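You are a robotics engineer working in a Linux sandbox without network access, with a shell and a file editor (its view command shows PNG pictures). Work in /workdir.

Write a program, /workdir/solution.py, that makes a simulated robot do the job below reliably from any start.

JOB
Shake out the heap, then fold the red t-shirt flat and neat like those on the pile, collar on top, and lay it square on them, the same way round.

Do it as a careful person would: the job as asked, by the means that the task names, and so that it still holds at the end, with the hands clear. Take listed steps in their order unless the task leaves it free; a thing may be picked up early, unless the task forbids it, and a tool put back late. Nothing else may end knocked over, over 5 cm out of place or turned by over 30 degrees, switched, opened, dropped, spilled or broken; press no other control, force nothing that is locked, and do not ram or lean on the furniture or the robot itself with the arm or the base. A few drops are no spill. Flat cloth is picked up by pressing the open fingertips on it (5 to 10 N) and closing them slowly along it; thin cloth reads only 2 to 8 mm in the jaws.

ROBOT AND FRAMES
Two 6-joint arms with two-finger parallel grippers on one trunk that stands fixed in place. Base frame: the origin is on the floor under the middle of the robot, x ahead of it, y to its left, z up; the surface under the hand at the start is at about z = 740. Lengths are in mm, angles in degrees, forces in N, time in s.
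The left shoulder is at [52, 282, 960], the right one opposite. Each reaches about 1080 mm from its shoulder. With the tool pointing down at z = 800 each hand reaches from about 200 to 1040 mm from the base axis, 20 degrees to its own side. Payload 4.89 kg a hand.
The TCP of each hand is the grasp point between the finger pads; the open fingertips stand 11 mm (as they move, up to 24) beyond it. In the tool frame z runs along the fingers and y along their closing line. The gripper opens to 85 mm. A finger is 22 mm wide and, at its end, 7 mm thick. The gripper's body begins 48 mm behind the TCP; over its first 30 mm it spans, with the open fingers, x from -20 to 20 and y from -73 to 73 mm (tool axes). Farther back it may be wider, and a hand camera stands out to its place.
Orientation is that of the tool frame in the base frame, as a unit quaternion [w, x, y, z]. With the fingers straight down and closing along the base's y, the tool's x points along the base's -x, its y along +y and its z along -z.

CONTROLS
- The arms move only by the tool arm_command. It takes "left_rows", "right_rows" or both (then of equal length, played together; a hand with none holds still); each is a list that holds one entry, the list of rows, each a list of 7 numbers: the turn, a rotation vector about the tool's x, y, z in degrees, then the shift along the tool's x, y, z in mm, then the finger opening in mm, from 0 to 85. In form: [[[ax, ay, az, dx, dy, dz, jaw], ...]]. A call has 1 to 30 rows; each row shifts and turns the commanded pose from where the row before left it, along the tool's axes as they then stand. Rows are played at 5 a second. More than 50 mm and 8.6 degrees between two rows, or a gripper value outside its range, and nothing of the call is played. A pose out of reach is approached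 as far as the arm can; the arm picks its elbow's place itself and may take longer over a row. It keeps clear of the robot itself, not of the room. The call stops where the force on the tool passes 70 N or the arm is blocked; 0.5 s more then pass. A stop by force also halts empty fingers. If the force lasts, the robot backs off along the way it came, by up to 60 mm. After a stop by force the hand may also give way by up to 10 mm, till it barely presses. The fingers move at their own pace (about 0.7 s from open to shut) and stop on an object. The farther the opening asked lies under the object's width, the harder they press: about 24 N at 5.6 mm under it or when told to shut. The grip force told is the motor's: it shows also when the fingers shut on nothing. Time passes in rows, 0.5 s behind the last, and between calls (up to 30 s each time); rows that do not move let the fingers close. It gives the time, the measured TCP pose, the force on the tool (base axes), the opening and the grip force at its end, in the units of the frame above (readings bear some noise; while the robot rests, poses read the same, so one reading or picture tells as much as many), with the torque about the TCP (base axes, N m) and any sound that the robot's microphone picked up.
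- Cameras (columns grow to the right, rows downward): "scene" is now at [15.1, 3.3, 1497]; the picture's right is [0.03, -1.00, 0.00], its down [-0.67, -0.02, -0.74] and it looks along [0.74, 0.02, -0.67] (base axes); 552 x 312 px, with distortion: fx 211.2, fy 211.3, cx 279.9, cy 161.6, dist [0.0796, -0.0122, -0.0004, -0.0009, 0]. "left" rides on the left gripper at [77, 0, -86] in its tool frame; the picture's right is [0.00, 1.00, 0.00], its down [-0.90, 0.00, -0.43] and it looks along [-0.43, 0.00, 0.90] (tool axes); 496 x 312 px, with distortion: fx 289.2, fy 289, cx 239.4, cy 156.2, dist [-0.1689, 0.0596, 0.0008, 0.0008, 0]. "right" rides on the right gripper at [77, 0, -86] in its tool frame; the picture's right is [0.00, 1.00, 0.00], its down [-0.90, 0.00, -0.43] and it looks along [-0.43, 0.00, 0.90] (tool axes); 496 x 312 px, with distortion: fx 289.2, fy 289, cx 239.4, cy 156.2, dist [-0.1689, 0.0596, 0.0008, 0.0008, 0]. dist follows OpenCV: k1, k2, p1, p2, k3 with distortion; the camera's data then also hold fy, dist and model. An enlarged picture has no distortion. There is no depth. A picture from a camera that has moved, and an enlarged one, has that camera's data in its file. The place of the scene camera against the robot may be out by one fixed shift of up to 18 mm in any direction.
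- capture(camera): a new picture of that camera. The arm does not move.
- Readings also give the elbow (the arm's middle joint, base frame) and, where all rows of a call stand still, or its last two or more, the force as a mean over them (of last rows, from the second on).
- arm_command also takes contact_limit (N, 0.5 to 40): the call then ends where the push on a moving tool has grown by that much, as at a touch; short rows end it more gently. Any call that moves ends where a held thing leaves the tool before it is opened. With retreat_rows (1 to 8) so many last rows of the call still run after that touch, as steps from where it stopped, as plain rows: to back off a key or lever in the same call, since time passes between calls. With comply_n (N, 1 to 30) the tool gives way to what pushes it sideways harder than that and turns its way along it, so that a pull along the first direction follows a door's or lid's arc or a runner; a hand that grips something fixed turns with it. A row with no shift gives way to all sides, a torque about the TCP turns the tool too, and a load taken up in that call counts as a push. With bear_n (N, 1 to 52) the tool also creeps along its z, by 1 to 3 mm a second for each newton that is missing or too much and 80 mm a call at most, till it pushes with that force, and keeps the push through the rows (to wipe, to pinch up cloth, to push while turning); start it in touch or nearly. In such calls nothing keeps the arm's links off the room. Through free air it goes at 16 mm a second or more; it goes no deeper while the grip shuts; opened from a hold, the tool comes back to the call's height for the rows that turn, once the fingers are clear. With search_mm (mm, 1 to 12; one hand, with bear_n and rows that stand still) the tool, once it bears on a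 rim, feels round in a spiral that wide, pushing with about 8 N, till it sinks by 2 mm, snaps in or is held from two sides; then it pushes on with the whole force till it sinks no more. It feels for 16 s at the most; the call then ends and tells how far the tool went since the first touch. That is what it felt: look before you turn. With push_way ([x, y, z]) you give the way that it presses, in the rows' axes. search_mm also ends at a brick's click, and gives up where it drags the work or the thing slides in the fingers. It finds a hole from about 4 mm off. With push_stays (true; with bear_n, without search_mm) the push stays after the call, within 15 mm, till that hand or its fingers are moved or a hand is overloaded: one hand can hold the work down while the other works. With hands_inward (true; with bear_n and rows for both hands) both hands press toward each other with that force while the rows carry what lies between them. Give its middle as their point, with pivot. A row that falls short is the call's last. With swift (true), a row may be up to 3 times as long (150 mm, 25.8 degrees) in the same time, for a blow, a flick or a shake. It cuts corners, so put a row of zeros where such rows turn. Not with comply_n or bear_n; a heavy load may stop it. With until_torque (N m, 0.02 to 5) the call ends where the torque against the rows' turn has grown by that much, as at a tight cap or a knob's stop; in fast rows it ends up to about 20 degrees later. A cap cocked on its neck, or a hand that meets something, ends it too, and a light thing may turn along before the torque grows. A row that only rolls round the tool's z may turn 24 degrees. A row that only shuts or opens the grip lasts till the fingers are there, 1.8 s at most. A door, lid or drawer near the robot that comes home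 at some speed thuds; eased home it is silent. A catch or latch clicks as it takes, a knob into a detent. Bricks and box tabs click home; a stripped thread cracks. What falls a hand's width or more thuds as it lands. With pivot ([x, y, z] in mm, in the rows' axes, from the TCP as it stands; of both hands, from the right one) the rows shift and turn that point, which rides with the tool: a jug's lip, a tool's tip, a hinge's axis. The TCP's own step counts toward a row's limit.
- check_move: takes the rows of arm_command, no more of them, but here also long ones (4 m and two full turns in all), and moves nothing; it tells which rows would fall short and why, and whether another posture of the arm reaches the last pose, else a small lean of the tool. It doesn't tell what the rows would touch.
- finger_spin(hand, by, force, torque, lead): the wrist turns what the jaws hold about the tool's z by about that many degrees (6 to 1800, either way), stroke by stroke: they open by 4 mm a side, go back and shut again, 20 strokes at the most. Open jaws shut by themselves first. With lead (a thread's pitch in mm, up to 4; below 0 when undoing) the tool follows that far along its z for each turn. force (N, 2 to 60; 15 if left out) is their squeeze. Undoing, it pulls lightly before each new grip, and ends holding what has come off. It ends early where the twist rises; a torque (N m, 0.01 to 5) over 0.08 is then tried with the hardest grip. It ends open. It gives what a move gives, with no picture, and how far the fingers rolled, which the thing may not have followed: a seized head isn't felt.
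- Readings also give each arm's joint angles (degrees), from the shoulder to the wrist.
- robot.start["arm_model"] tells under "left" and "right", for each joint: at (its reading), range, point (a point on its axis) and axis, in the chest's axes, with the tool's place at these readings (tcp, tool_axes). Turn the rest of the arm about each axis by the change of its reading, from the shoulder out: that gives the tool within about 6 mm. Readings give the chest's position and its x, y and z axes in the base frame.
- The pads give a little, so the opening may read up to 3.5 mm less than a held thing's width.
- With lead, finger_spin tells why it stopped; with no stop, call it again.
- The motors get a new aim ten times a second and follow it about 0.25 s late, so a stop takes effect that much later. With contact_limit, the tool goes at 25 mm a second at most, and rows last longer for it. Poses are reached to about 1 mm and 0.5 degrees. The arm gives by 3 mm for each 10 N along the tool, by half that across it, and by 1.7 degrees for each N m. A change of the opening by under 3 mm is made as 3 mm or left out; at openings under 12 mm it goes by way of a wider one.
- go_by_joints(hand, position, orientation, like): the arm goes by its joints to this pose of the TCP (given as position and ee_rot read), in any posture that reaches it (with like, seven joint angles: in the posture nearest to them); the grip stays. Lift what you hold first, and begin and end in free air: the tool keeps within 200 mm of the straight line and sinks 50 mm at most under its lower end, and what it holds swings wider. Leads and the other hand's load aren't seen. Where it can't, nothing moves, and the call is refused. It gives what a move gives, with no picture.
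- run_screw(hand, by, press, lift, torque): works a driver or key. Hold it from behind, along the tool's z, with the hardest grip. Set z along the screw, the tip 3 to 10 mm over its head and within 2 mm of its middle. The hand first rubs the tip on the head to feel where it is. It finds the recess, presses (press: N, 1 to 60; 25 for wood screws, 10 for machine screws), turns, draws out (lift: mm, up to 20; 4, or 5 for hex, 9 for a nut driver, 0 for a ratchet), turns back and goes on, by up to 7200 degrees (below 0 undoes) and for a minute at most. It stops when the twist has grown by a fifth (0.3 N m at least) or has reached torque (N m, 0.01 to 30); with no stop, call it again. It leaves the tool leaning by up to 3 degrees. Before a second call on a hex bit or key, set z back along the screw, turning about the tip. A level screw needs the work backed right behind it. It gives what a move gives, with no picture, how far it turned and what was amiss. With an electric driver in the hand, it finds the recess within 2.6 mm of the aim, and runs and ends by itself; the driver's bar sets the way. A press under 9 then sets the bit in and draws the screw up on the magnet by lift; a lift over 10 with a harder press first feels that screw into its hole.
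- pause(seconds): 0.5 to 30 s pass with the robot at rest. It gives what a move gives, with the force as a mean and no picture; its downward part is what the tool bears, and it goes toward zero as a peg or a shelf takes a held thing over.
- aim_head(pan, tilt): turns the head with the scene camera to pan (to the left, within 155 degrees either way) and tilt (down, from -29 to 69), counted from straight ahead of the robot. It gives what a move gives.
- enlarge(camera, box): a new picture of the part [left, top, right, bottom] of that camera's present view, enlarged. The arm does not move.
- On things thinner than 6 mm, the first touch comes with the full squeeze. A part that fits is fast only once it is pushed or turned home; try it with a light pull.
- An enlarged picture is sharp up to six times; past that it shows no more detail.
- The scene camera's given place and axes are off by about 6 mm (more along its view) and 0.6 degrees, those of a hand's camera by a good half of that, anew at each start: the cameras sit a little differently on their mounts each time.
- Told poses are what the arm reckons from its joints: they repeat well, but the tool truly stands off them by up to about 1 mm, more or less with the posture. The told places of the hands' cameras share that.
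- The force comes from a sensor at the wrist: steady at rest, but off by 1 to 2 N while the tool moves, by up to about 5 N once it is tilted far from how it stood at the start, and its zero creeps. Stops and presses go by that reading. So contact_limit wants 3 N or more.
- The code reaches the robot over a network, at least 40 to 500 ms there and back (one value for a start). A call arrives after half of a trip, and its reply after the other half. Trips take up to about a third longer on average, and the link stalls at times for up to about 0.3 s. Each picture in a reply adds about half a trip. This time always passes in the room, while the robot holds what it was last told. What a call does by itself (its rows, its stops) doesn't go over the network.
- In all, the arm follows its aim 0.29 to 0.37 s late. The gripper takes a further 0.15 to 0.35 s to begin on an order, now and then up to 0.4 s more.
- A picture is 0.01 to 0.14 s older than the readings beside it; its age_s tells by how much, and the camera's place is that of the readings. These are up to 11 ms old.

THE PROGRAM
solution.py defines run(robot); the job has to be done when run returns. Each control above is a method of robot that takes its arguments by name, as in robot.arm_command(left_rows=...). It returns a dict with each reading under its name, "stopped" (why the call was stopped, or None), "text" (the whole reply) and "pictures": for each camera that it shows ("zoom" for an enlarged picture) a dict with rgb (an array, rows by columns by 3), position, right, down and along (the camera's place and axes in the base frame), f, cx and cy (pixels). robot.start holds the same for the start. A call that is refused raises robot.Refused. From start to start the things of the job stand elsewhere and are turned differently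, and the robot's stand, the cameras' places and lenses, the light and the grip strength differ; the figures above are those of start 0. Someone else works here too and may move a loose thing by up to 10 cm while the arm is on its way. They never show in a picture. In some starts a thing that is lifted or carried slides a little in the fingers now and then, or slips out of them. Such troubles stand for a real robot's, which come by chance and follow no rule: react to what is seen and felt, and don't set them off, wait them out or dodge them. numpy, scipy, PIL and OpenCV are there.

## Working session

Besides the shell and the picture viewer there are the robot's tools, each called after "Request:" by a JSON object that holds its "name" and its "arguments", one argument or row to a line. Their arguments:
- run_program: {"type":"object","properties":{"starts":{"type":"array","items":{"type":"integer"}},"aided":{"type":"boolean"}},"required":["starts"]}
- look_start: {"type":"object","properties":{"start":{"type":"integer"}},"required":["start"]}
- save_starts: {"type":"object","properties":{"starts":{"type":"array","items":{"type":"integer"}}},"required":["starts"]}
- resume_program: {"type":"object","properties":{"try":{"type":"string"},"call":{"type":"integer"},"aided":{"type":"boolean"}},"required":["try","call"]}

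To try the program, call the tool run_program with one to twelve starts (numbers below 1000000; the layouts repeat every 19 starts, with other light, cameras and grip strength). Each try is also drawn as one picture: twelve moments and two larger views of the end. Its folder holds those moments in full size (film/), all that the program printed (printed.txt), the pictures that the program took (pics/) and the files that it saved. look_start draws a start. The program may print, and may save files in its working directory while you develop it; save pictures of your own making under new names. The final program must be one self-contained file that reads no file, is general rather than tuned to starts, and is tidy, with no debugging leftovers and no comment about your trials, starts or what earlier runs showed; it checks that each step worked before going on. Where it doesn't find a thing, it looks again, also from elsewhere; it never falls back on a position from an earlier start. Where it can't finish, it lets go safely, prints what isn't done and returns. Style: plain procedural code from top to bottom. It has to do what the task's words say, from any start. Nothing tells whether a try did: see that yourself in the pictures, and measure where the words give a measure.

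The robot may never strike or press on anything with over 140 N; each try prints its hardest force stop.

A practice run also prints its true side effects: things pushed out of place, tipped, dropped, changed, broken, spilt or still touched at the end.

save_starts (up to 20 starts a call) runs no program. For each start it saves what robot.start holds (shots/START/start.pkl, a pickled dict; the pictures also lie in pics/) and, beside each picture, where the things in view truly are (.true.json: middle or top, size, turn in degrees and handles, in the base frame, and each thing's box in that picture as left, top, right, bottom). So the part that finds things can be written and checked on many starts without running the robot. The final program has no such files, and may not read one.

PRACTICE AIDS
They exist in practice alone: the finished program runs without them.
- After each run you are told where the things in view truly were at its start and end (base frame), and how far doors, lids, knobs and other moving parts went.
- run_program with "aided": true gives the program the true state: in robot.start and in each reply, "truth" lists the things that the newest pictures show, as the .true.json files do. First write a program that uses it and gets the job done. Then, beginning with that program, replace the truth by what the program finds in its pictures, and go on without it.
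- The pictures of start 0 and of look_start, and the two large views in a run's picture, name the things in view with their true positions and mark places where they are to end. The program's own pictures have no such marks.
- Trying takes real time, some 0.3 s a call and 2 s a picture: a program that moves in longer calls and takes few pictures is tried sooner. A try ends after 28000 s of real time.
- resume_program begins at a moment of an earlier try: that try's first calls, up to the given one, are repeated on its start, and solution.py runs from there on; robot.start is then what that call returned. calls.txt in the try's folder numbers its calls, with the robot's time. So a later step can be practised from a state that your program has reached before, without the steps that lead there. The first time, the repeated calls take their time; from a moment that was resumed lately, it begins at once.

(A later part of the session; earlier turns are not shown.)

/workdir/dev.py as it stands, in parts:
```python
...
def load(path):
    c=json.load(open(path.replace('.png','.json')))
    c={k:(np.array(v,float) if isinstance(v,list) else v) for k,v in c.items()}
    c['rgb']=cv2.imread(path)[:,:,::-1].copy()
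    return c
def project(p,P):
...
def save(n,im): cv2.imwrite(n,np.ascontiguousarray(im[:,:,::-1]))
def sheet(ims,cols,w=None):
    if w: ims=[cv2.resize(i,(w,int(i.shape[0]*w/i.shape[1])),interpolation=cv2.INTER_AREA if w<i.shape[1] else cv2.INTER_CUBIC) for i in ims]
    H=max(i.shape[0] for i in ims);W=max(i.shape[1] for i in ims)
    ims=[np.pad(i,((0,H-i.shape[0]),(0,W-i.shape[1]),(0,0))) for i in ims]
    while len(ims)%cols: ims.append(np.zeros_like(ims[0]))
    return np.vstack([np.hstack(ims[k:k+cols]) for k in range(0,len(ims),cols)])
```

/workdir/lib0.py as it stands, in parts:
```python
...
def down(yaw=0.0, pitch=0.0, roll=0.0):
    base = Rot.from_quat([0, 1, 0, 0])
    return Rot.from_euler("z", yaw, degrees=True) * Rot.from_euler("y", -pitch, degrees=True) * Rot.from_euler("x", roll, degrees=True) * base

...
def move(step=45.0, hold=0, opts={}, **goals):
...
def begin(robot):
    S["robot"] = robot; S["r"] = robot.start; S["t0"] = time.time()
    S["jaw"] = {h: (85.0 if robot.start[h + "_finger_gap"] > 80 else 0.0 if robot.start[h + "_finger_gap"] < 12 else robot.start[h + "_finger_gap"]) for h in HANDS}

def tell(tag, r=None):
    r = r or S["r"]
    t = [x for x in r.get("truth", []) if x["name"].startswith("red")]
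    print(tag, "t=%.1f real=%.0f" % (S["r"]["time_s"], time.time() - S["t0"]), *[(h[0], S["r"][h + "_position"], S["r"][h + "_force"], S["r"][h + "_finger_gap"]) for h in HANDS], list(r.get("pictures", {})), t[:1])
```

```bash
cd /workdir/runs/003_start0; ls -R . | head -50; cut -c1-330 printed.txt; cat calls.txt | cut -c1-300
```

```text
.:
calls.txt
film
film.png
pics
printed.txt
solution.py

./film:
00_0s.png
01_0s.png
02_6s.png
03_6s.png
04_6s.png
05_6s.png
06_9s.png
07_9s.png
08_9s.png
09_9s.png
10_13s.png
11_13s.png

./pics:
000_left.json
000_left.png
000_right.json
000_right.png
000_scene.json
000_scene.png
002_zoom.json
002_zoom.png
009_scene.json
009_scene.png
011_left.json
011_left.png
/workdir/runs/003_start0 ['.link', 'solution.py', 'printed.txt', 'pics']
stopped: stopped in row 3 (right hand): the arm was blocked (hand on something outside); the commanded pose is now the measured one
time_s: 1.2
left_position: [643.0, 278.8, 1050.4]
left_ee_rot: [0.0, -0.001, 1.0, 0.001]
left_force: [-0.8, 1.3, 0.9]
left_moment: [-0.17, -0.07, -0.02]
left_finger_gap: 85.1
left_finger_force: 0.0
left_joint angles: [0.8, 13.9, 0.0, 87.9, 101.8, 90.1, 0.9]
left_elbow: [161.8, 412.0, 1372.2]
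right_position: [555.7, -160.5, 1072.4]
right_ee_rot: [-0.001, -0.001, 1.0, 0.0]
right_force: [-0.4, 0.9, -0.9]
right_moment: [-0.11, -0.04, -0.01]
right_finger_gap: 85.1
right_finger_force: 0.1
right_joint angles: [13.6, 7.8, 0.0, 92.0, 99.6, 90.0, 13.5]
right_elbow: [115.0, -399.0, 1381.2]
left joints allow a turn about the tool's z of: [170.0, -170.0]
right joints allow a turn about the tool's z of: [160.0, -180.0]
the right wrist leant on something, up to 155 N
chest position: [-0.8, 0.6, 959.9]
chest axes: [[1.0, 0.0009, 0.0007], [-0.0009, 1.0, -0.0006], [-0.0007, 0.0006, 1.0]]
head pan, tilt: [1.9, 42.2]
stops so far: 1
stopped in row 3 (right hand): the arm was blocked (hand on something outside); the commanded pose is now the measured one
above t=1.2 real=1 ('l', [643.0, 278.8, 1050.4], [-0.8, 1.3, 0.9], 85.1) ('r', [555.7, -160.5, 1072.4], [-0.4, 0.9, -0.9], 85.1) [] [{'name': 'red t-shirt', 'centre': [818.0, 15.0, 772.0], 'corners': [[706.0, -44.0, 749.0], [784.0, -88.0, 742.0], [899.0, 3.0, 743.0], [855.0, 122.0, 744.0]], 'top_z': 851.0, 'own_corners': [[806.0
1.90 times; it has an f, cx and cy of its own
{'position': array([ 479.4, -161.8, 1158.8]), 'right': array([-3.3e-03,  1.0e+00, -6.0e-04]), 'down': array([0.9033, 0.0032, 0.429 ]), 'along': array([ 4.290e-01,  9.000e-04, -9.033e-01]), 'f': 550.8, 'cx': 230.0, 'cy': 156.3, 'age_s': 0.033, 'rgb': (312, 496, 3)}
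zoom t=1.2 real=2 ('l', [643.0, 278.8, 1050.4], [-0.8, 1.3, 0.9], 85.1) ('r', [555.7, -160.5, 1072.4], [-0.4, 0.9, -0.9], 85.1) ['zoom'] [{'name': 'red t-shirt', 'centre': [818.0, 15.0, 772.0], 'corners': [[706.0, -44.0, 749.0], [784.0, -88.0, 742.0], [899.0, 3.0, 743.0], [855.0, 122.0, 744.0]], 'top_z': 851.0, 'own_corners': [[
stopped: stopped in row 2 (right hand): the arm was blocked (hand on something outside); the commanded pose is now the measured one
stopped: stopped in row 3 (right hand): the arm was blocked; the commanded pose is now the measured one
down t=4.7 real=5 ('l', [643.8, 276.7, 1049.4], [-0.5, 0.5, 0.1], 85.1) ('r', [559.0, -148.8, 1058.0], [-0.2, 0.0, -0.7], 85.1) [] [{'name': 'red t-shirt', 'centre': [818.0, 15.0, 772.0], 'corners': [[706.0, -44.0, 749.0], [784.0, -88.0, 742.0], [899.0, 3.0, 743.0], [855.0, 122.0, 744.0]], 'top_z': 851.0, 'own_corners': [[806.0,
stopped: stopped in row 1 (right hand): the arm was blocked (hand on something outside); the commanded pose is now the measured one
shut t=5.6 real=6 ('l', [645.7, 278.3, 1047.6], [0.0, 0.4, 0.0], 85.1) ('r', [559.0, -147.2, 1057.4], [0.0, 0.2, 0.0], 45.1) [] [{'name': 'red t-shirt', 'centre': [818.0, 15.0, 772.0], 'corners': [[706.0, -44.0, 749.0], [784.0, -88.0, 742.0], [899.0, 3.0, 743.0], [855.0, 122.0, 744.0]], 'top_z': 851.0, 'own_corners': [[806.0, 93
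stopped: stopped in row 2 (right hand): the arm was blocked (hand on something outside); the commanded pose is now the measured one
lift t=7.4 real=8 ('l', [645.9, 278.4, 1047.6], [0.2, 0.6, -0.1], 85.1) ('r', [551.3, -144.5, 1055.1], [0.3, 0.1, 0.1], 0.0) [] [{'name': 'red t-shirt', 'centre': [818.0, 15.0, 772.0], 'corners': [[706.0, -44.0, 749.0], [784.0, -88.0, 742.0], [899.0, 3.0, 743.0], [855.0, 122.0, 744.0]], 'top_z': 851.0, 'own_corners': [[806.0, 93
lift t=9.1 real=10 ('l', [645.8, 278.4, 1047.6], [0.2, 0.4, 0.1], 85.1) ('r', [479.1, -100.7, 1249.8], [0.1, 0.4, -0.6], 0.0) [] [{'name': 'red t-shirt', 'centre': [818.0, 15.0, 772.0], 'corners': [[706.0, -44.0, 749.0], [784.0, -88.0, 742.0], [899.0, 3.0, 743.0], [855.0, 122.0, 744.0]], 'top_z': 851.0, 'own_corners': [[806.0, 9
cap t=9.1 real=11 ('l', [645.8, 278.4, 1047.6], [0.2, 0.4, 0.1], 85.1) ('r', [479.1, -100.7, 1249.8], [0.1, 0.4, -0.6], 0.0) ['scene'] [{'name': 'red t-shirt', 'centre': [818.0, 15.0, 772.0], 'corners': [[706.0, -44.0, 749.0], [784.0, -88.0, 742.0], [899.0, 3.0, 743.0], [855.0, 122.0, 744.0]], 'top_z': 851.0, 'own_corners': [[80
look t=12.9 real=15 ('l', [449.8, 400.6, 1000.0], [2.4, -2.0, 2.2], 85.1) ('r', [479.4, -100.5, 1249.8], [0.2, 0.2, -0.5], 0.0) [] [{'name': 'red t-shirt', 'centre': [818.0, 15.0, 772.0], 'corners': [[706.0, -44.0, 749.0], [784.0, -88.0, 742.0], [899.0, 3.0, 743.0], [855.0, 122.0, 744.0]], 'top_z': 851.0, 'own_corners': [[806.0,
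cap t=12.9 real=16 ('l', [449.8, 400.6, 1000.0], [2.4, -2.0, 2.2], 85.1) ('r', [479.4, -100.5, 1249.8], [0.2, 0.2, -0.5], 0.0) ['left'] [{'name': 'red t-shirt', 'centre': [818.0, 15.0, 772.0], 'corners': [[706.0, -44.0, 749.0], [784.0, -88.0, 742.0], [899.0, 3.0, 743.0], [855.0, 122.0, 744.0]], 'top_z': 851.0, 'own_corners': [[8
1 1.2 s arm_command
2 1.3 s enlarge
3 3.1 s arm_command
4 4.7 s arm_command
5 5.6 s arm_command
6 7.4 s arm_command
7 9.1 s arm_command
8 9.3 s capture
9 12.9 s arm_command
10 13.0 s capture
```

View /workdir/runs/003_start0/film.png

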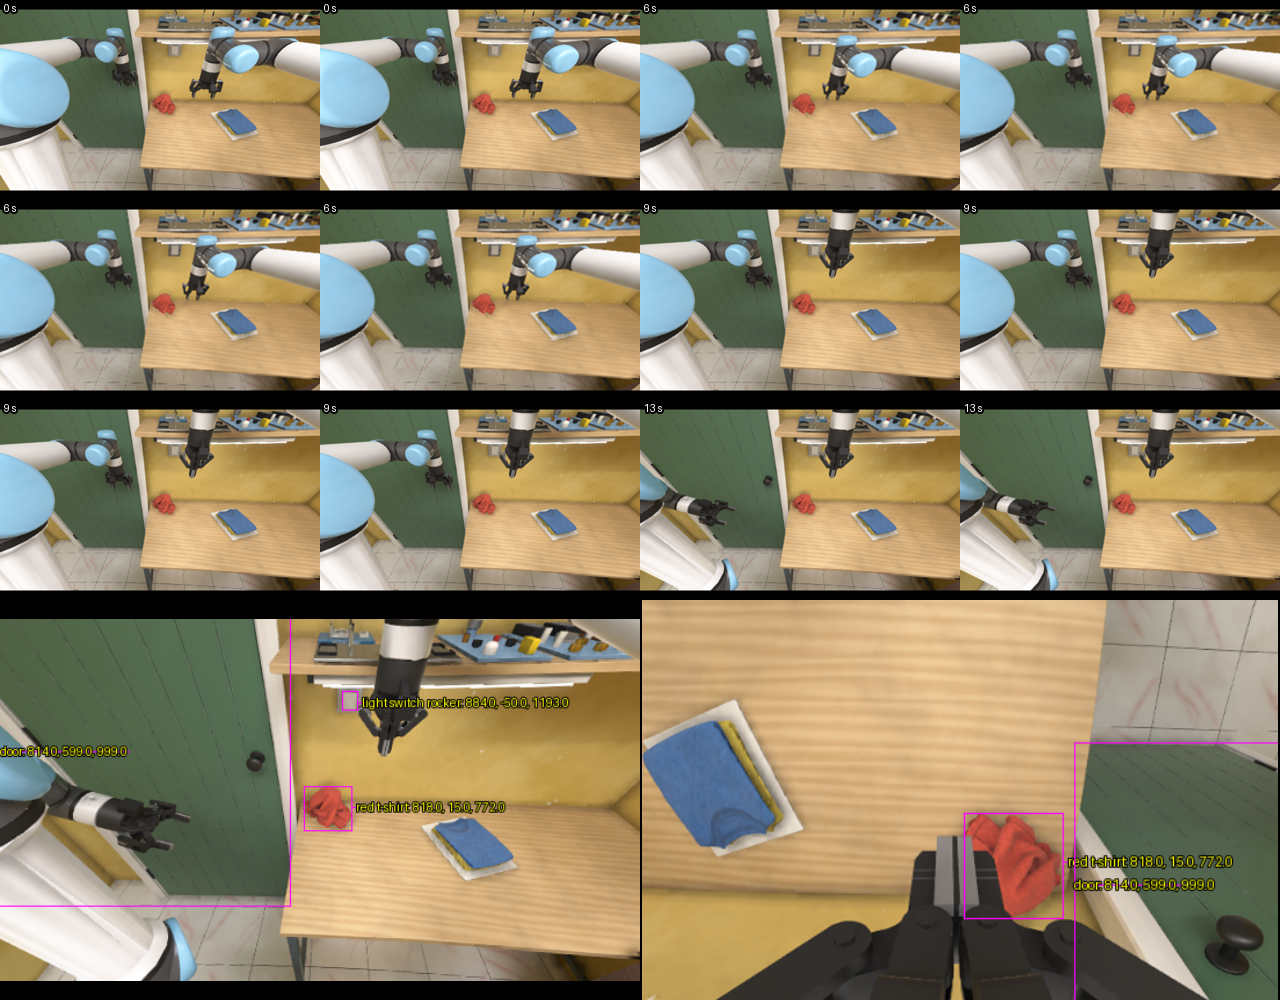

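```bash
cd /workdir; python3 -c "
from dev import *
ims=[]
for i in (0,16,2,4,11,14,10,8):
    p=load(f'shots/{i}/pics/000_scene.png')
    im=cv2.resize(p['rgb'][0:100,190:330],None,fx=5,fy=5,interpolation=cv2.INTER_CUBIC)
    for u in range(190,330,10): cv2.putText(im,str(u),((u-190)*5,495),0,0.35,(255,0,0),1); cv2.line(im,((u-190)*5+2,470),((u-190)*5+2,485),(255,0,0))
    for v in range(0,100,10): cv2.putText(im,str(v),(0,v*5+5),0,0.35,(255,0,0),1)
    cv2.putText(im,str(i),(30,400),0,1,(255,0,0),2)
    ims.append(im)
save('v/a.png',sheet(ims[:6],2))
# rectify to planes x=const in start-0 frame
off={0:(0,0),16:(0,100),4:(0,-150),10:(-50,-250),2:(-50,50),14:(0,-100)}
out=[]
for X in (580,610,640):
  col=[]
  for i in (0,16,4,2,14):
    p=load(f'shots/{i}/pics/000_scene.png')
    Z,Y=np.meshgrid(np.arange(1420,1220,-1.),np.arange(250,-250,-1.),indexing='ij')
    uv=np.nan_to_num(project(p,np.stack([np.full_like(Y,X+off[i][0]),Y+off[i][1],Z],-1)),nan=-10).astype(np.float32)
    im=cv2.remap(p['rgb'],uv[...,0],uv[...,1],cv2.INTER_CUBIC)
    for y in range(200,-250,-50): cv2.line(im,(250-y,0),(250-y,200),(255,0,0))
    for z in range(1400,1220,-50): cv2.putText(im,str(z),(0,1420-z),0,0.4,(255,255,255),1); cv2.line(im,(0,1420-z),(60,1420-z),(255,255,255))
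    col.append(im)
  out.append(np.vstack(col))
save('v/b.png',np.hstack(out))
"
```

```text
(no output)
```

View /workdir/v/b.png

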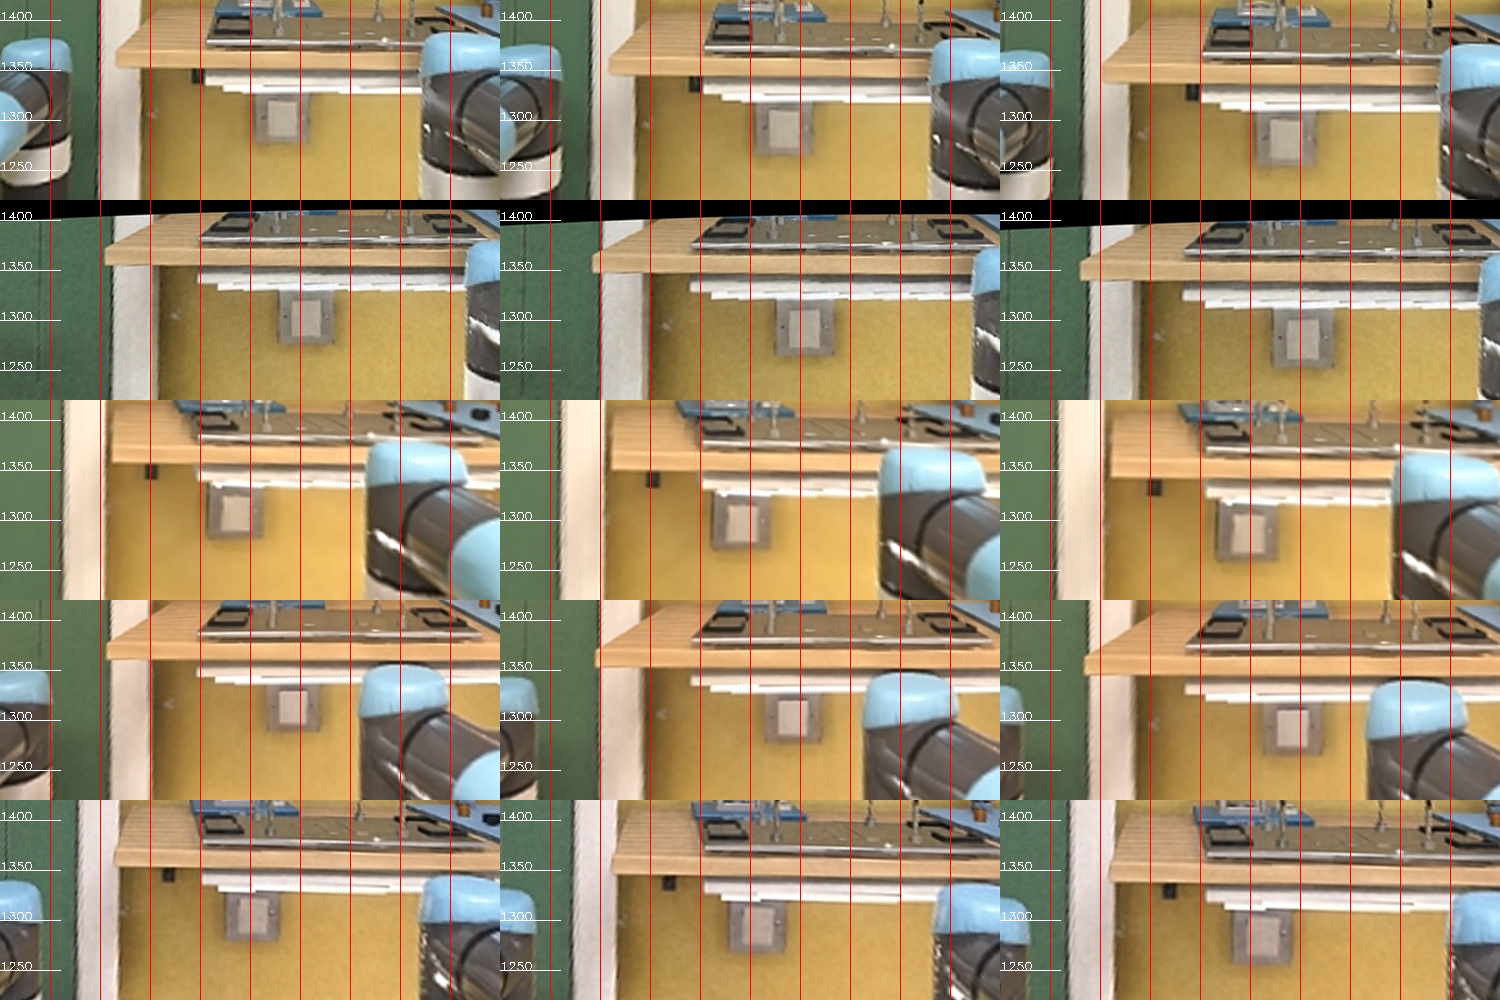

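```bash
cd /workdir; sed -i 's/list(r.get("pictures", {})), t\[:1\])/[(x["own_corners"], x["neck"], x["lies_open"], x["top_z"]) for x in t[:1]])/' lib0.py
cat > e.py <<'EOF'
def run(robot):
    begin(robot)
    T = {t["name"]: t for t in robot.start["truth"]}
    c = np.array(T["red t-shirt"]["centre"])
    r = move(left=([450, 450, 1050], down()), right=([500, -150, 930], down()))
    r = move(right=([c[0]-60, c[1], 920], down(0, 15)))
    print(r["text"]); tell("above")
    r = robot.capture(camera="right")
    move(right=([c[0]-10, c[1], 800], down(0, 15))); tell("down")
    move(right=(None, None, 0), hold=4); tell("shut")
    move(right=([650, -50, 930], down())); tell("lift")
    move(right=([480, -50, 960], down())); tell("lift")
    move(right=([480, -50, 1300], down()), hold=5); tell("lift")
    r = robot.capture(camera="scene"); tell("cap", r)
    move(left=([450, 350, 1000], down(-90, 65))); tell("look")
    r = robot.capture(camera="left"); tell("cap", r)
    r = robot.enlarge(camera="left", box=[124, 78, 372, 234])
    r = robot.enlarge(camera="scene", box=[200, 80, 400, 200])
    r = robot.enlarge(camera="scene", box=[250, 20, 350, 220])
EOF
cat lib0.py e.py > solution.py
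```

```text
(no output)
```

Request:
{"name": "run_program", "arguments": {
  "starts": [0],
  "aided": true
}}

```text
start 0: the program ran to its end; ended at 21 s after 14 calls; force stops 0; side effects: child tee is still touched; picture: runs/004_start0/film.png
truly, at the start (base frame, mm): red t-shirt middle [818.0, 15.0, 772.0], its own corners (two of the hem, then the upper outer ends) [[806.0, 93.0, 741.0], [821.0, 22.0, 741.0], [725.0, -44.0, 741.0], [885.0, 75.0, 741.0]], the middle of its top edge [804.0, -71.0, 745.0], 20% lying open; door middle [814.0, 599.0, 999.0], turned to 0.0 degrees (shut 0.0, open 100.0); light switch rocker middle [884.0, -50.0, 1193.0], turned to 7.0 degrees (shut -7.0, open 7.0)
truly, at the end (base frame, mm): red t-shirt middle [482.0, -42.0, 1213.0], its own corners (two of the hem, then the upper outer ends) [[445.0, -9.0, 1148.0], [457.0, -38.0, 1196.0], [416.0, -86.0, 1161.0], [470.0, 11.0, 1051.0]], the middle of its top edge [493.0, -109.0, 1129.0], 13% lying open; light switch rocker middle [884.0, -50.0, 1193.0], turned to 7.0 degrees (shut -7.0, open 7.0); door middle [814.0, 599.0, 999.0], turned to 0.0 degrees (shut 0.0, open 100.0)
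truly, parts that move: door turns from 0 (shut) to 100 (open) degrees: 0 at the start, 0 to 0 on the way, 0 at the end; light switch rocker turns from -7 (shut) to 7 (open) degrees: 7 at the start, 7 to 7 on the way, 7 at the end
 [150.0, -190.0]
chest position: [-0.2, 0.2, 960.0]
chest axes: [[1.0, 0.0001, 0.0001], [-0.0001, 1.0, 0.0], [-0.0001, 0.0, 1.0]]
head pan, tilt: [1.9, 42.2]
above t=4.3 real=5 ('l', [450.2, 450.3, 1050.1], [-0.2, 0.4, 0.1], 85.1) ('r', [757.8, 14.9, 921.9], [-0.2, -0.8, 0.1], 85.1) [([[806.0, 93.0, 741.0], [821.0, 22.0, 741.0], [725.0, -44.0, 741.0], [885.0, 75.0, 741.0]], [804.0, -71.0, 745.0], 0.2, 851.0)]
down t=5.8 real=11 ('l', [450.3, 450.2, 1050.1], [-0.4, 0.1, 0.1], 85.1) ('r', [808.5, 15.9, 800.4], [0.0, -0.3, 0.7], 85.1) [([[806.0, 94.0, 741.0], [821.0, 22.0, 741.0], [725.0, -44.0, 741.0], [885.0, 75.0, 741.0]], [804.0, -71.0, 745.0], 0.2, 828.0)]
shut t=9.4 real=41 ('l', [450.3, 450.2, 1050.1], [-0.2, 0.0, 0.1], 85.1) ('r', [808.4, 15.8, 800.5], [0.3, -0.6, 0.6], 12.0) [([[806.0, 94.0, 742.0], [813.0, 26.0, 741.0], [725.0, -43.0, 741.0], [885.0, 76.0, 741.0]], [803.0, -72.0, 745.0], 0.2, 831.0)]
lift t=11.1 real=57 ('l', [450.4, 450.2, 1049.9], [-0.4, 0.2, 0.2], 85.1) ('r', [650.6, -51.1, 928.9], [0.7, 0.0, -1.0], 12.0) [([[618.0, 0.0, 780.0], [628.0, -36.0, 826.0], [592.0, -83.0, 787.0], [705.0, 67.0, 743.0]], [680.0, -108.0, 760.0], 0.17, 953.0)]
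lift t=12.8 real=72 ('l', [450.1, 450.1, 1050.0], [-0.2, 0.3, 0.1], 85.1) ('r', [479.6, -50.3, 960.9], [0.6, 0.4, -0.4], 12.0) [([[443.0, -9.0, 809.0], [456.0, -38.0, 857.0], [418.0, -88.0, 821.0], [479.0, 52.0, 741.0]], [500.0, -122.0, 796.0], 0.15, 984.0)]
lift t=16.2 real=95 ('l', [450.2, 450.4, 1049.9], [0.0, 0.6, 0.1], 85.1) ('r', [481.2, -48.9, 1299.9], [-0.3, 0.1, -1.0], 12.0) [([[444.0, -9.0, 1148.0], [456.0, -38.0, 1196.0], [416.0, -86.0, 1161.0], [469.0, 13.0, 1052.0]], [493.0, -109.0, 1129.0], 0.13, 1323.0)]
cap t=16.2 real=98 ('l', [450.2, 450.4, 1049.9], [0.0, 0.6, 0.1], 85.1) ('r', [481.2, -48.9, 1299.9], [-0.3, 0.1, -1.0], 12.0) [([[445.0, -8.0, 1148.0], [457.0, -38.0, 1196.0], [416.0, -86.0, 1161.0], [471.0, 12.0, 1051.0]], [493.0, -109.0, 1129.0], 0.13, 1323.0)]
look t=20.0 real=121 ('l', [449.7, 349.4, 999.5], [1.9, -1.1, 1.9], 85.1) ('r', [481.2, -49.0, 1299.9], [0.3, 0.2, -0.6], 12.0) [([[445.0, -8.0, 1148.0], [457.0, -38.0, 1196.0], [416.0, -86.0, 1161.0], [470.0, 11.0, 1051.0]], [493.0, -109.0, 1129.0], 0.13, 1323.0)]
cap t=20.0 real=123 ('l', [449.7, 349.4, 999.5], [1.9, -1.1, 1.9], 85.1) ('r', [481.2, -49.0, 1299.9], [0.3, 0.2, -0.6], 12.0) [([[445.0, -9.0, 1148.0], [457.0, -38.0, 1196.0], [417.0, -86.0, 1160.0], [470.0, 12.0, 1051.0]], [493.0, -109.0, 1129.0], 0.13, 1323.0)]
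```

```bash
cd /workdir; cat > sh.py <<'EOF'
import sys,glob,os
from dev import *
# usage: sh.py run cols width pattern...
run=glob.glob(f'runs/{sys.argv[1]}*')[0]
fs=[]
for pat in sys.argv[4:]: fs+=sorted(glob.glob(f'{run}/{pat}'))
ims=[]
for f in fs:
    im=cv2.imread(f)[:,:,::-1].copy(); w=int(sys.argv[3]); im=cv2.resize(im,(w,int(im.shape[0]*w/im.shape[1])),interpolation=cv2.INTER_AREA if w<im.shape[1] else cv2.INTER_CUBIC)
    cv2.putText(im,os.path.basename(f)[:-4],(3,14),0,0.5,(0,255,255),1); ims.append(im)
save('v/a.png',sheet(ims,int(sys.argv[2])))
EOF
python3 sh.py 004 2 740 'pics/0[01][1-9]*.png' 'pics/010*.png'
```

```text
(no output)
```

View /workdir/v/a.png

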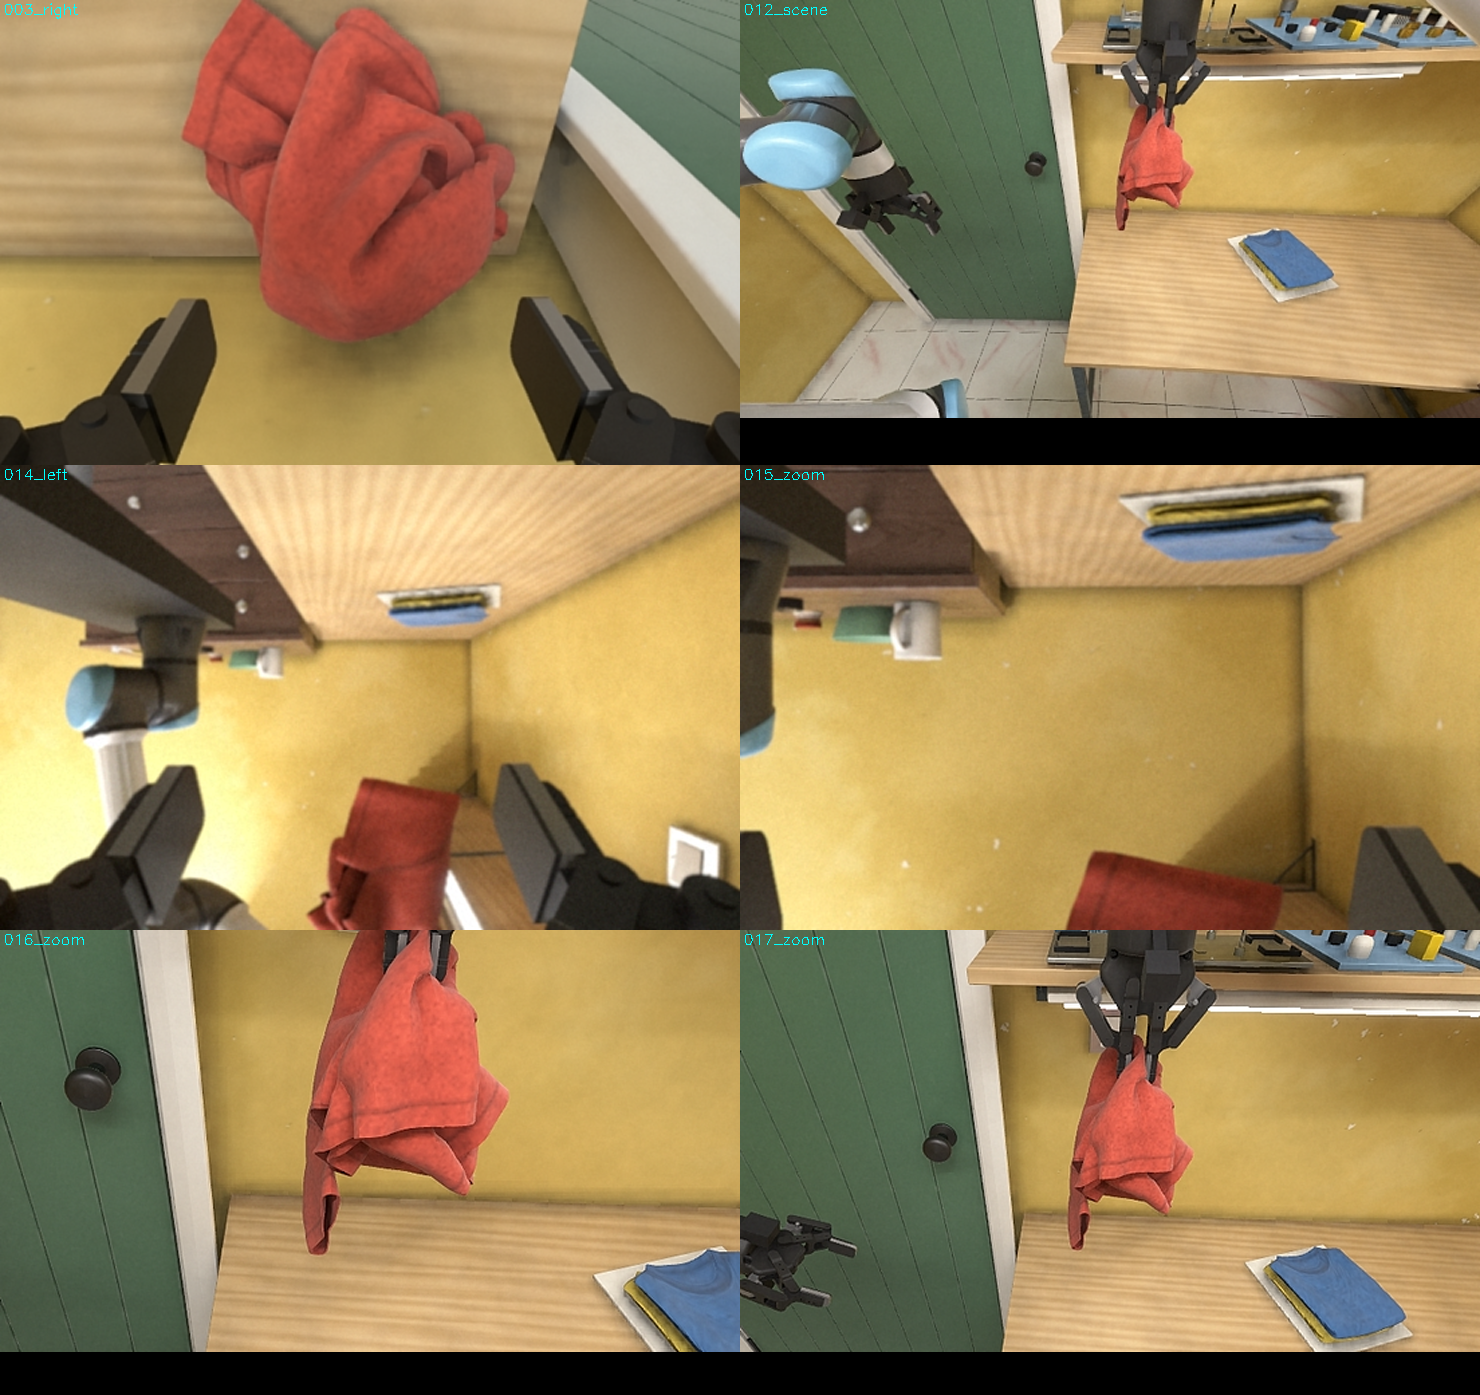

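```bash
cd /workdir; cat > lib0.py <<'EOF'
import numpy as np, cv2, time, json, pickle
from scipy.spatial.transform import Rotation as Rot

S = {}
HANDS = ("left", "right")
SIDE = {"left": 1.0, "right": -1.0}
OTHER = {"left": "right", "right": "left"}
UP = np.array([0.0, 0.0, 1.0])
TABLE = 740.0

def unit(deg):
    return np.array([np.cos(np.radians(deg)), np.sin(np.radians(deg)), 0.0])

def tool(yaw=0.0, lean=0.0, toward=None):
    toward = yaw if toward is None else toward
    return Rot.from_rotvec(unit(toward - 90) * lean, degrees=True) * Rot.from_euler("z", yaw, degrees=True) * Rot.from_quat([0, 1, 0, 0])

def note(r):
    if "left_position" in r:
        S["r"] = r
    if r.get("stopped"):
        print("stopped:", r["stopped"])
    for l in r["text"].split("\n"):
        if "leant" in l or "short" in l or "sound" in l or "heard" in l: print("  !!", l)
    return r

def pos(h): return np.array(S["r"][h + "_position"], float)
def rot(h):
    w, x, y, z = S["r"][h + "_ee_rot"]
    return Rot.from_quat([x, y, z, w])
def gap(h): return S["r"][h + "_finger_gap"]

def go(*legs, step=48.0, **opts):
    hands = [h for h in HANDS if any(h in leg for leg in legs)]
    now = {h: (pos(h), rot(h), S["jaw"][h]) for h in hands}
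    rows = {h: [] for h in hands}
    for leg in legs:
        st = leg.get("step", step)
        n = leg.get("rows", 1); G = {}
        for h in hands:
            g = list(leg.get(h, ())) + [None] * 3
            G[h] = [b if a is None else a for a, b in zip(g, now[h])]
            G[h][0] = np.array(G[h][0], float)
            n = max(n, int(np.ceil(np.linalg.norm(G[h][0] - now[h][0]) / st)), int(np.ceil(np.degrees((now[h][1].inv() * G[h][1]).magnitude()) / (8.2 * max(1, st / 50)))))
        for h in hands:
            p, R, j = now[h]
            v = (R.inv() * G[h][1]).as_rotvec() / n
            for k in range(n):
                jaw = j + (G[h][2] - j) * (k + 1) / n if leg.get("ramp") else G[h][2]
                rows[h].append([*map(float, np.degrees(v)), *map(float, (R * Rot.from_rotvec(v * k)).inv().apply(G[h][0] - p) / n), float(jaw)])
            now[h] = tuple(G[h])
    if max(leg.get("step", step) for leg in legs) > 50: opts["swift"] = True
    for k in range(0, len(rows[hands[0]]), 30):
        r = note(S["robot"].arm_command(**{h + "_rows": [rows[h][k:k + 30]] for h in hands}, **opts))
        if r["stopped"]: break
    for h in hands: S["jaw"][h] = now[h][2]
    return r

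def begin(robot):
    S["robot"] = robot; S["r"] = robot.start; S["t0"] = time.time()
    S["jaw"] = {h: (85.0 if gap(h) > 80 else 0.0 if gap(h) < 16 else gap(h)) for h in HANDS}

def truth(name="red"):
    t = [x for x in S.get("truth", S["r"].get("truth", [])) if x["name"].startswith(name)]
    return t[0] if t else None

def tell(tag):
    r = S["r"]; t = truth()
    print(tag, "t=%.1f real=%.0f" % (r["time_s"], time.time() - S["t0"]), *[(h[0], r[h + "_position"], r[h + "_force"], gap(h)) for h in HANDS])
    if t: print("     T", np.array(t["own_corners"] + [t["neck"]]).astype(int).tolist(), t["lies_open"], t["top_z"])

def snap(cam, box=None):
    if box is None:
        r = S["robot"].capture(camera=cam); p = r["pictures"][cam]
    else:
        r = S["robot"].enlarge(camera=cam, box=[int(b) for b in box]); p = r["pictures"]["zoom"]
    if "truth" in r: S["r"]["truth"] = r["truth"]
    return p

def project(p, P):
    d = np.asarray(P, float) - p["position"]
    z = d @ p["along"]; z = np.where(z > 1e-6, z, np.nan)
    x = d @ p["right"] / z; y = d @ p["down"] / z
    k = p.get("dist")
    if k is not None:
        r2 = x * x + y * y; g = 1 + k[0] * r2 + k[1] * r2 * r2 + k[4] * r2 ** 3
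        x, y = x * g + 2 * k[2] * x * y + k[3] * (r2 + 2 * x * x), y * g + k[2] * (r2 + 2 * y * y) + 2 * k[3] * x * y
        x = np.where(r2 < 3.5, x, np.nan)
    return np.stack([p["f"] * x + p["cx"], p.get("fy", p["f"]) * y + p["cy"]], -1)

def rays(p, uv):
    K = np.array([[p["f"], 0, p["cx"]], [0, p.get("fy", p["f"]), p["cy"]], [0, 0, 1.0]])
    n = cv2.undistortPoints(np.asarray(uv, float).reshape(-1, 1, 2), K, np.array(p.get("dist", np.zeros(5)), float))[:, 0]
    return n[:, :1] * p["right"] + n[:, 1:] * p["down"] + p["along"]

def red_mask(rgb):
    c = cv2.GaussianBlur(rgb.astype(np.float32), (0, 0), 0.8) + 4
    return (c[..., 0] > 1.85 * c[..., 1]) & (c[..., 1] < 1.55 * c[..., 2]) & (c[..., 0] > 45)

def largest(m):
    n, lab, st, _ = cv2.connectedComponentsWithStats(m.astype(np.uint8))
    return lab == 1 + np.argmax(st[1:, 4]) if n > 1 else m

def tip_in_view(p, axis):
    v, u = np.nonzero(largest(red_mask(p["rgb"])))
    d = rays(p, np.c_[u, v])
    dist = np.linalg.norm((axis - p["position"])[:2])
    P = p["position"] + d * (dist / np.linalg.norm(d[:, :2], axis=1))[:, None]
    z0 = np.sort(P[:, 2])[3]
    c = P[P[:, 2] < z0 + 14].mean(0); c[2] = z0
    return c

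def meet(origins, points):
    A = np.zeros((3, 3)); b = np.zeros(3)
    for o, q in zip(origins, points):
        d = (q - o) / np.linalg.norm(q - o); M = np.eye(3) - np.outer(d, d)
        A += M; b += M @ o
    return np.linalg.solve(A, b)
EOF
cat > e.py <<'EOF'
def air(h, off=0): return tool(-SIDE[h] * (62 + off), 62)
def stand(h, P, back, off=0): return (P - unit(-SIDE[h] * (62 + off)) * back, air(h, off), 85)

def take_tip(h, hang, guess):
    views = []; pts = []
    tip = np.array([hang[0], hang[1], guess])
    for k, (off, back) in enumerate(((22, 260), (-22, 170), (0, 130))):
        if k: go({h: stand(h, tip + UP * 25, back, off)}, step=70)
        p = snap(h); q = tip_in_view(p, tip); views.append(p["position"]); pts.append(q)
        tip = q if k == 0 else meet(views, pts)
        tip[2] = max(tip[2], 850)
        print("tip", q.round(), tip.round())
    tell("seen"); snap("scene")
    go({h: (tip + UP * 16 + unit(-SIDE[h] * 62) * 4, air(h))}, {h: (None, None, 0)})
    tell("took"); snap(h)

def run(robot):
    begin(robot)
    sw = truth("light switch")["centre"] if truth("light switch") else None
    o = np.array([sw[0] - 884, sw[1] + 50, 0]) if sw else np.array(truth("door")["pivot"]) * [1, 1, 0] - [790, 992, 0]
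    c = np.array(truth()["centre"])
    hang = np.array([470 + o[0], 0, 1480.0])
    go({"right": ([480 + o[0], pos("right")[1], 930], tool()), "left": stand("left", hang * [1, 1, 0] + UP * 1120, 260, 22)}, {"right": ([c[0] - 40, c[1], 920], tool(0, 15))}, step=70)
    go({"right": ([c[0] - 10, c[1], 805], tool(0, 15))}, {"right": (None, None, 0)}); tell("shut")
    go({"right": ([c[0] - 60, c[1], 930],)}, {"right": ([hang[0], -60, 980], tool(30, 30))}, {"right": (hang - UP * 100, air("right"))}, {"rows": 3}, step=70); tell("hang")
    take_tip("left", hang, 1100)
    P = pos("left")
    go({"right": (None, None, 85)}, {"right": stand("right", hang - UP * 100, 260, 22)}, {"left": (hang,), "right": stand("right", hang * [1, 1, 0] + UP * 950, 260, 22)}, {"rows": 4}, step=70); tell("hang2")
    take_tip("right", hang, 920)
    D = np.linalg.norm(pos("left") - pos("right")); print("D", D)
    mid = np.array([hang[0], -60, 1180])
    go({"left": (hang + [0, 150, -120],), "right": (pos("right") + [0, -150, 90],)}, {"left": (mid + [0, D / 2 - 15, 0],), "right": (mid - [0, D / 2 - 15, 0],)}, {"rows": 3}, step=60); tell("spread")
    robot.aim_head(pan=-5, tilt=42)
    snap("scene"); snap("scene", [130, 60, 430, 230])
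EOF
cat lib0.py e.py > solution.py
```

```text
(no output)
```

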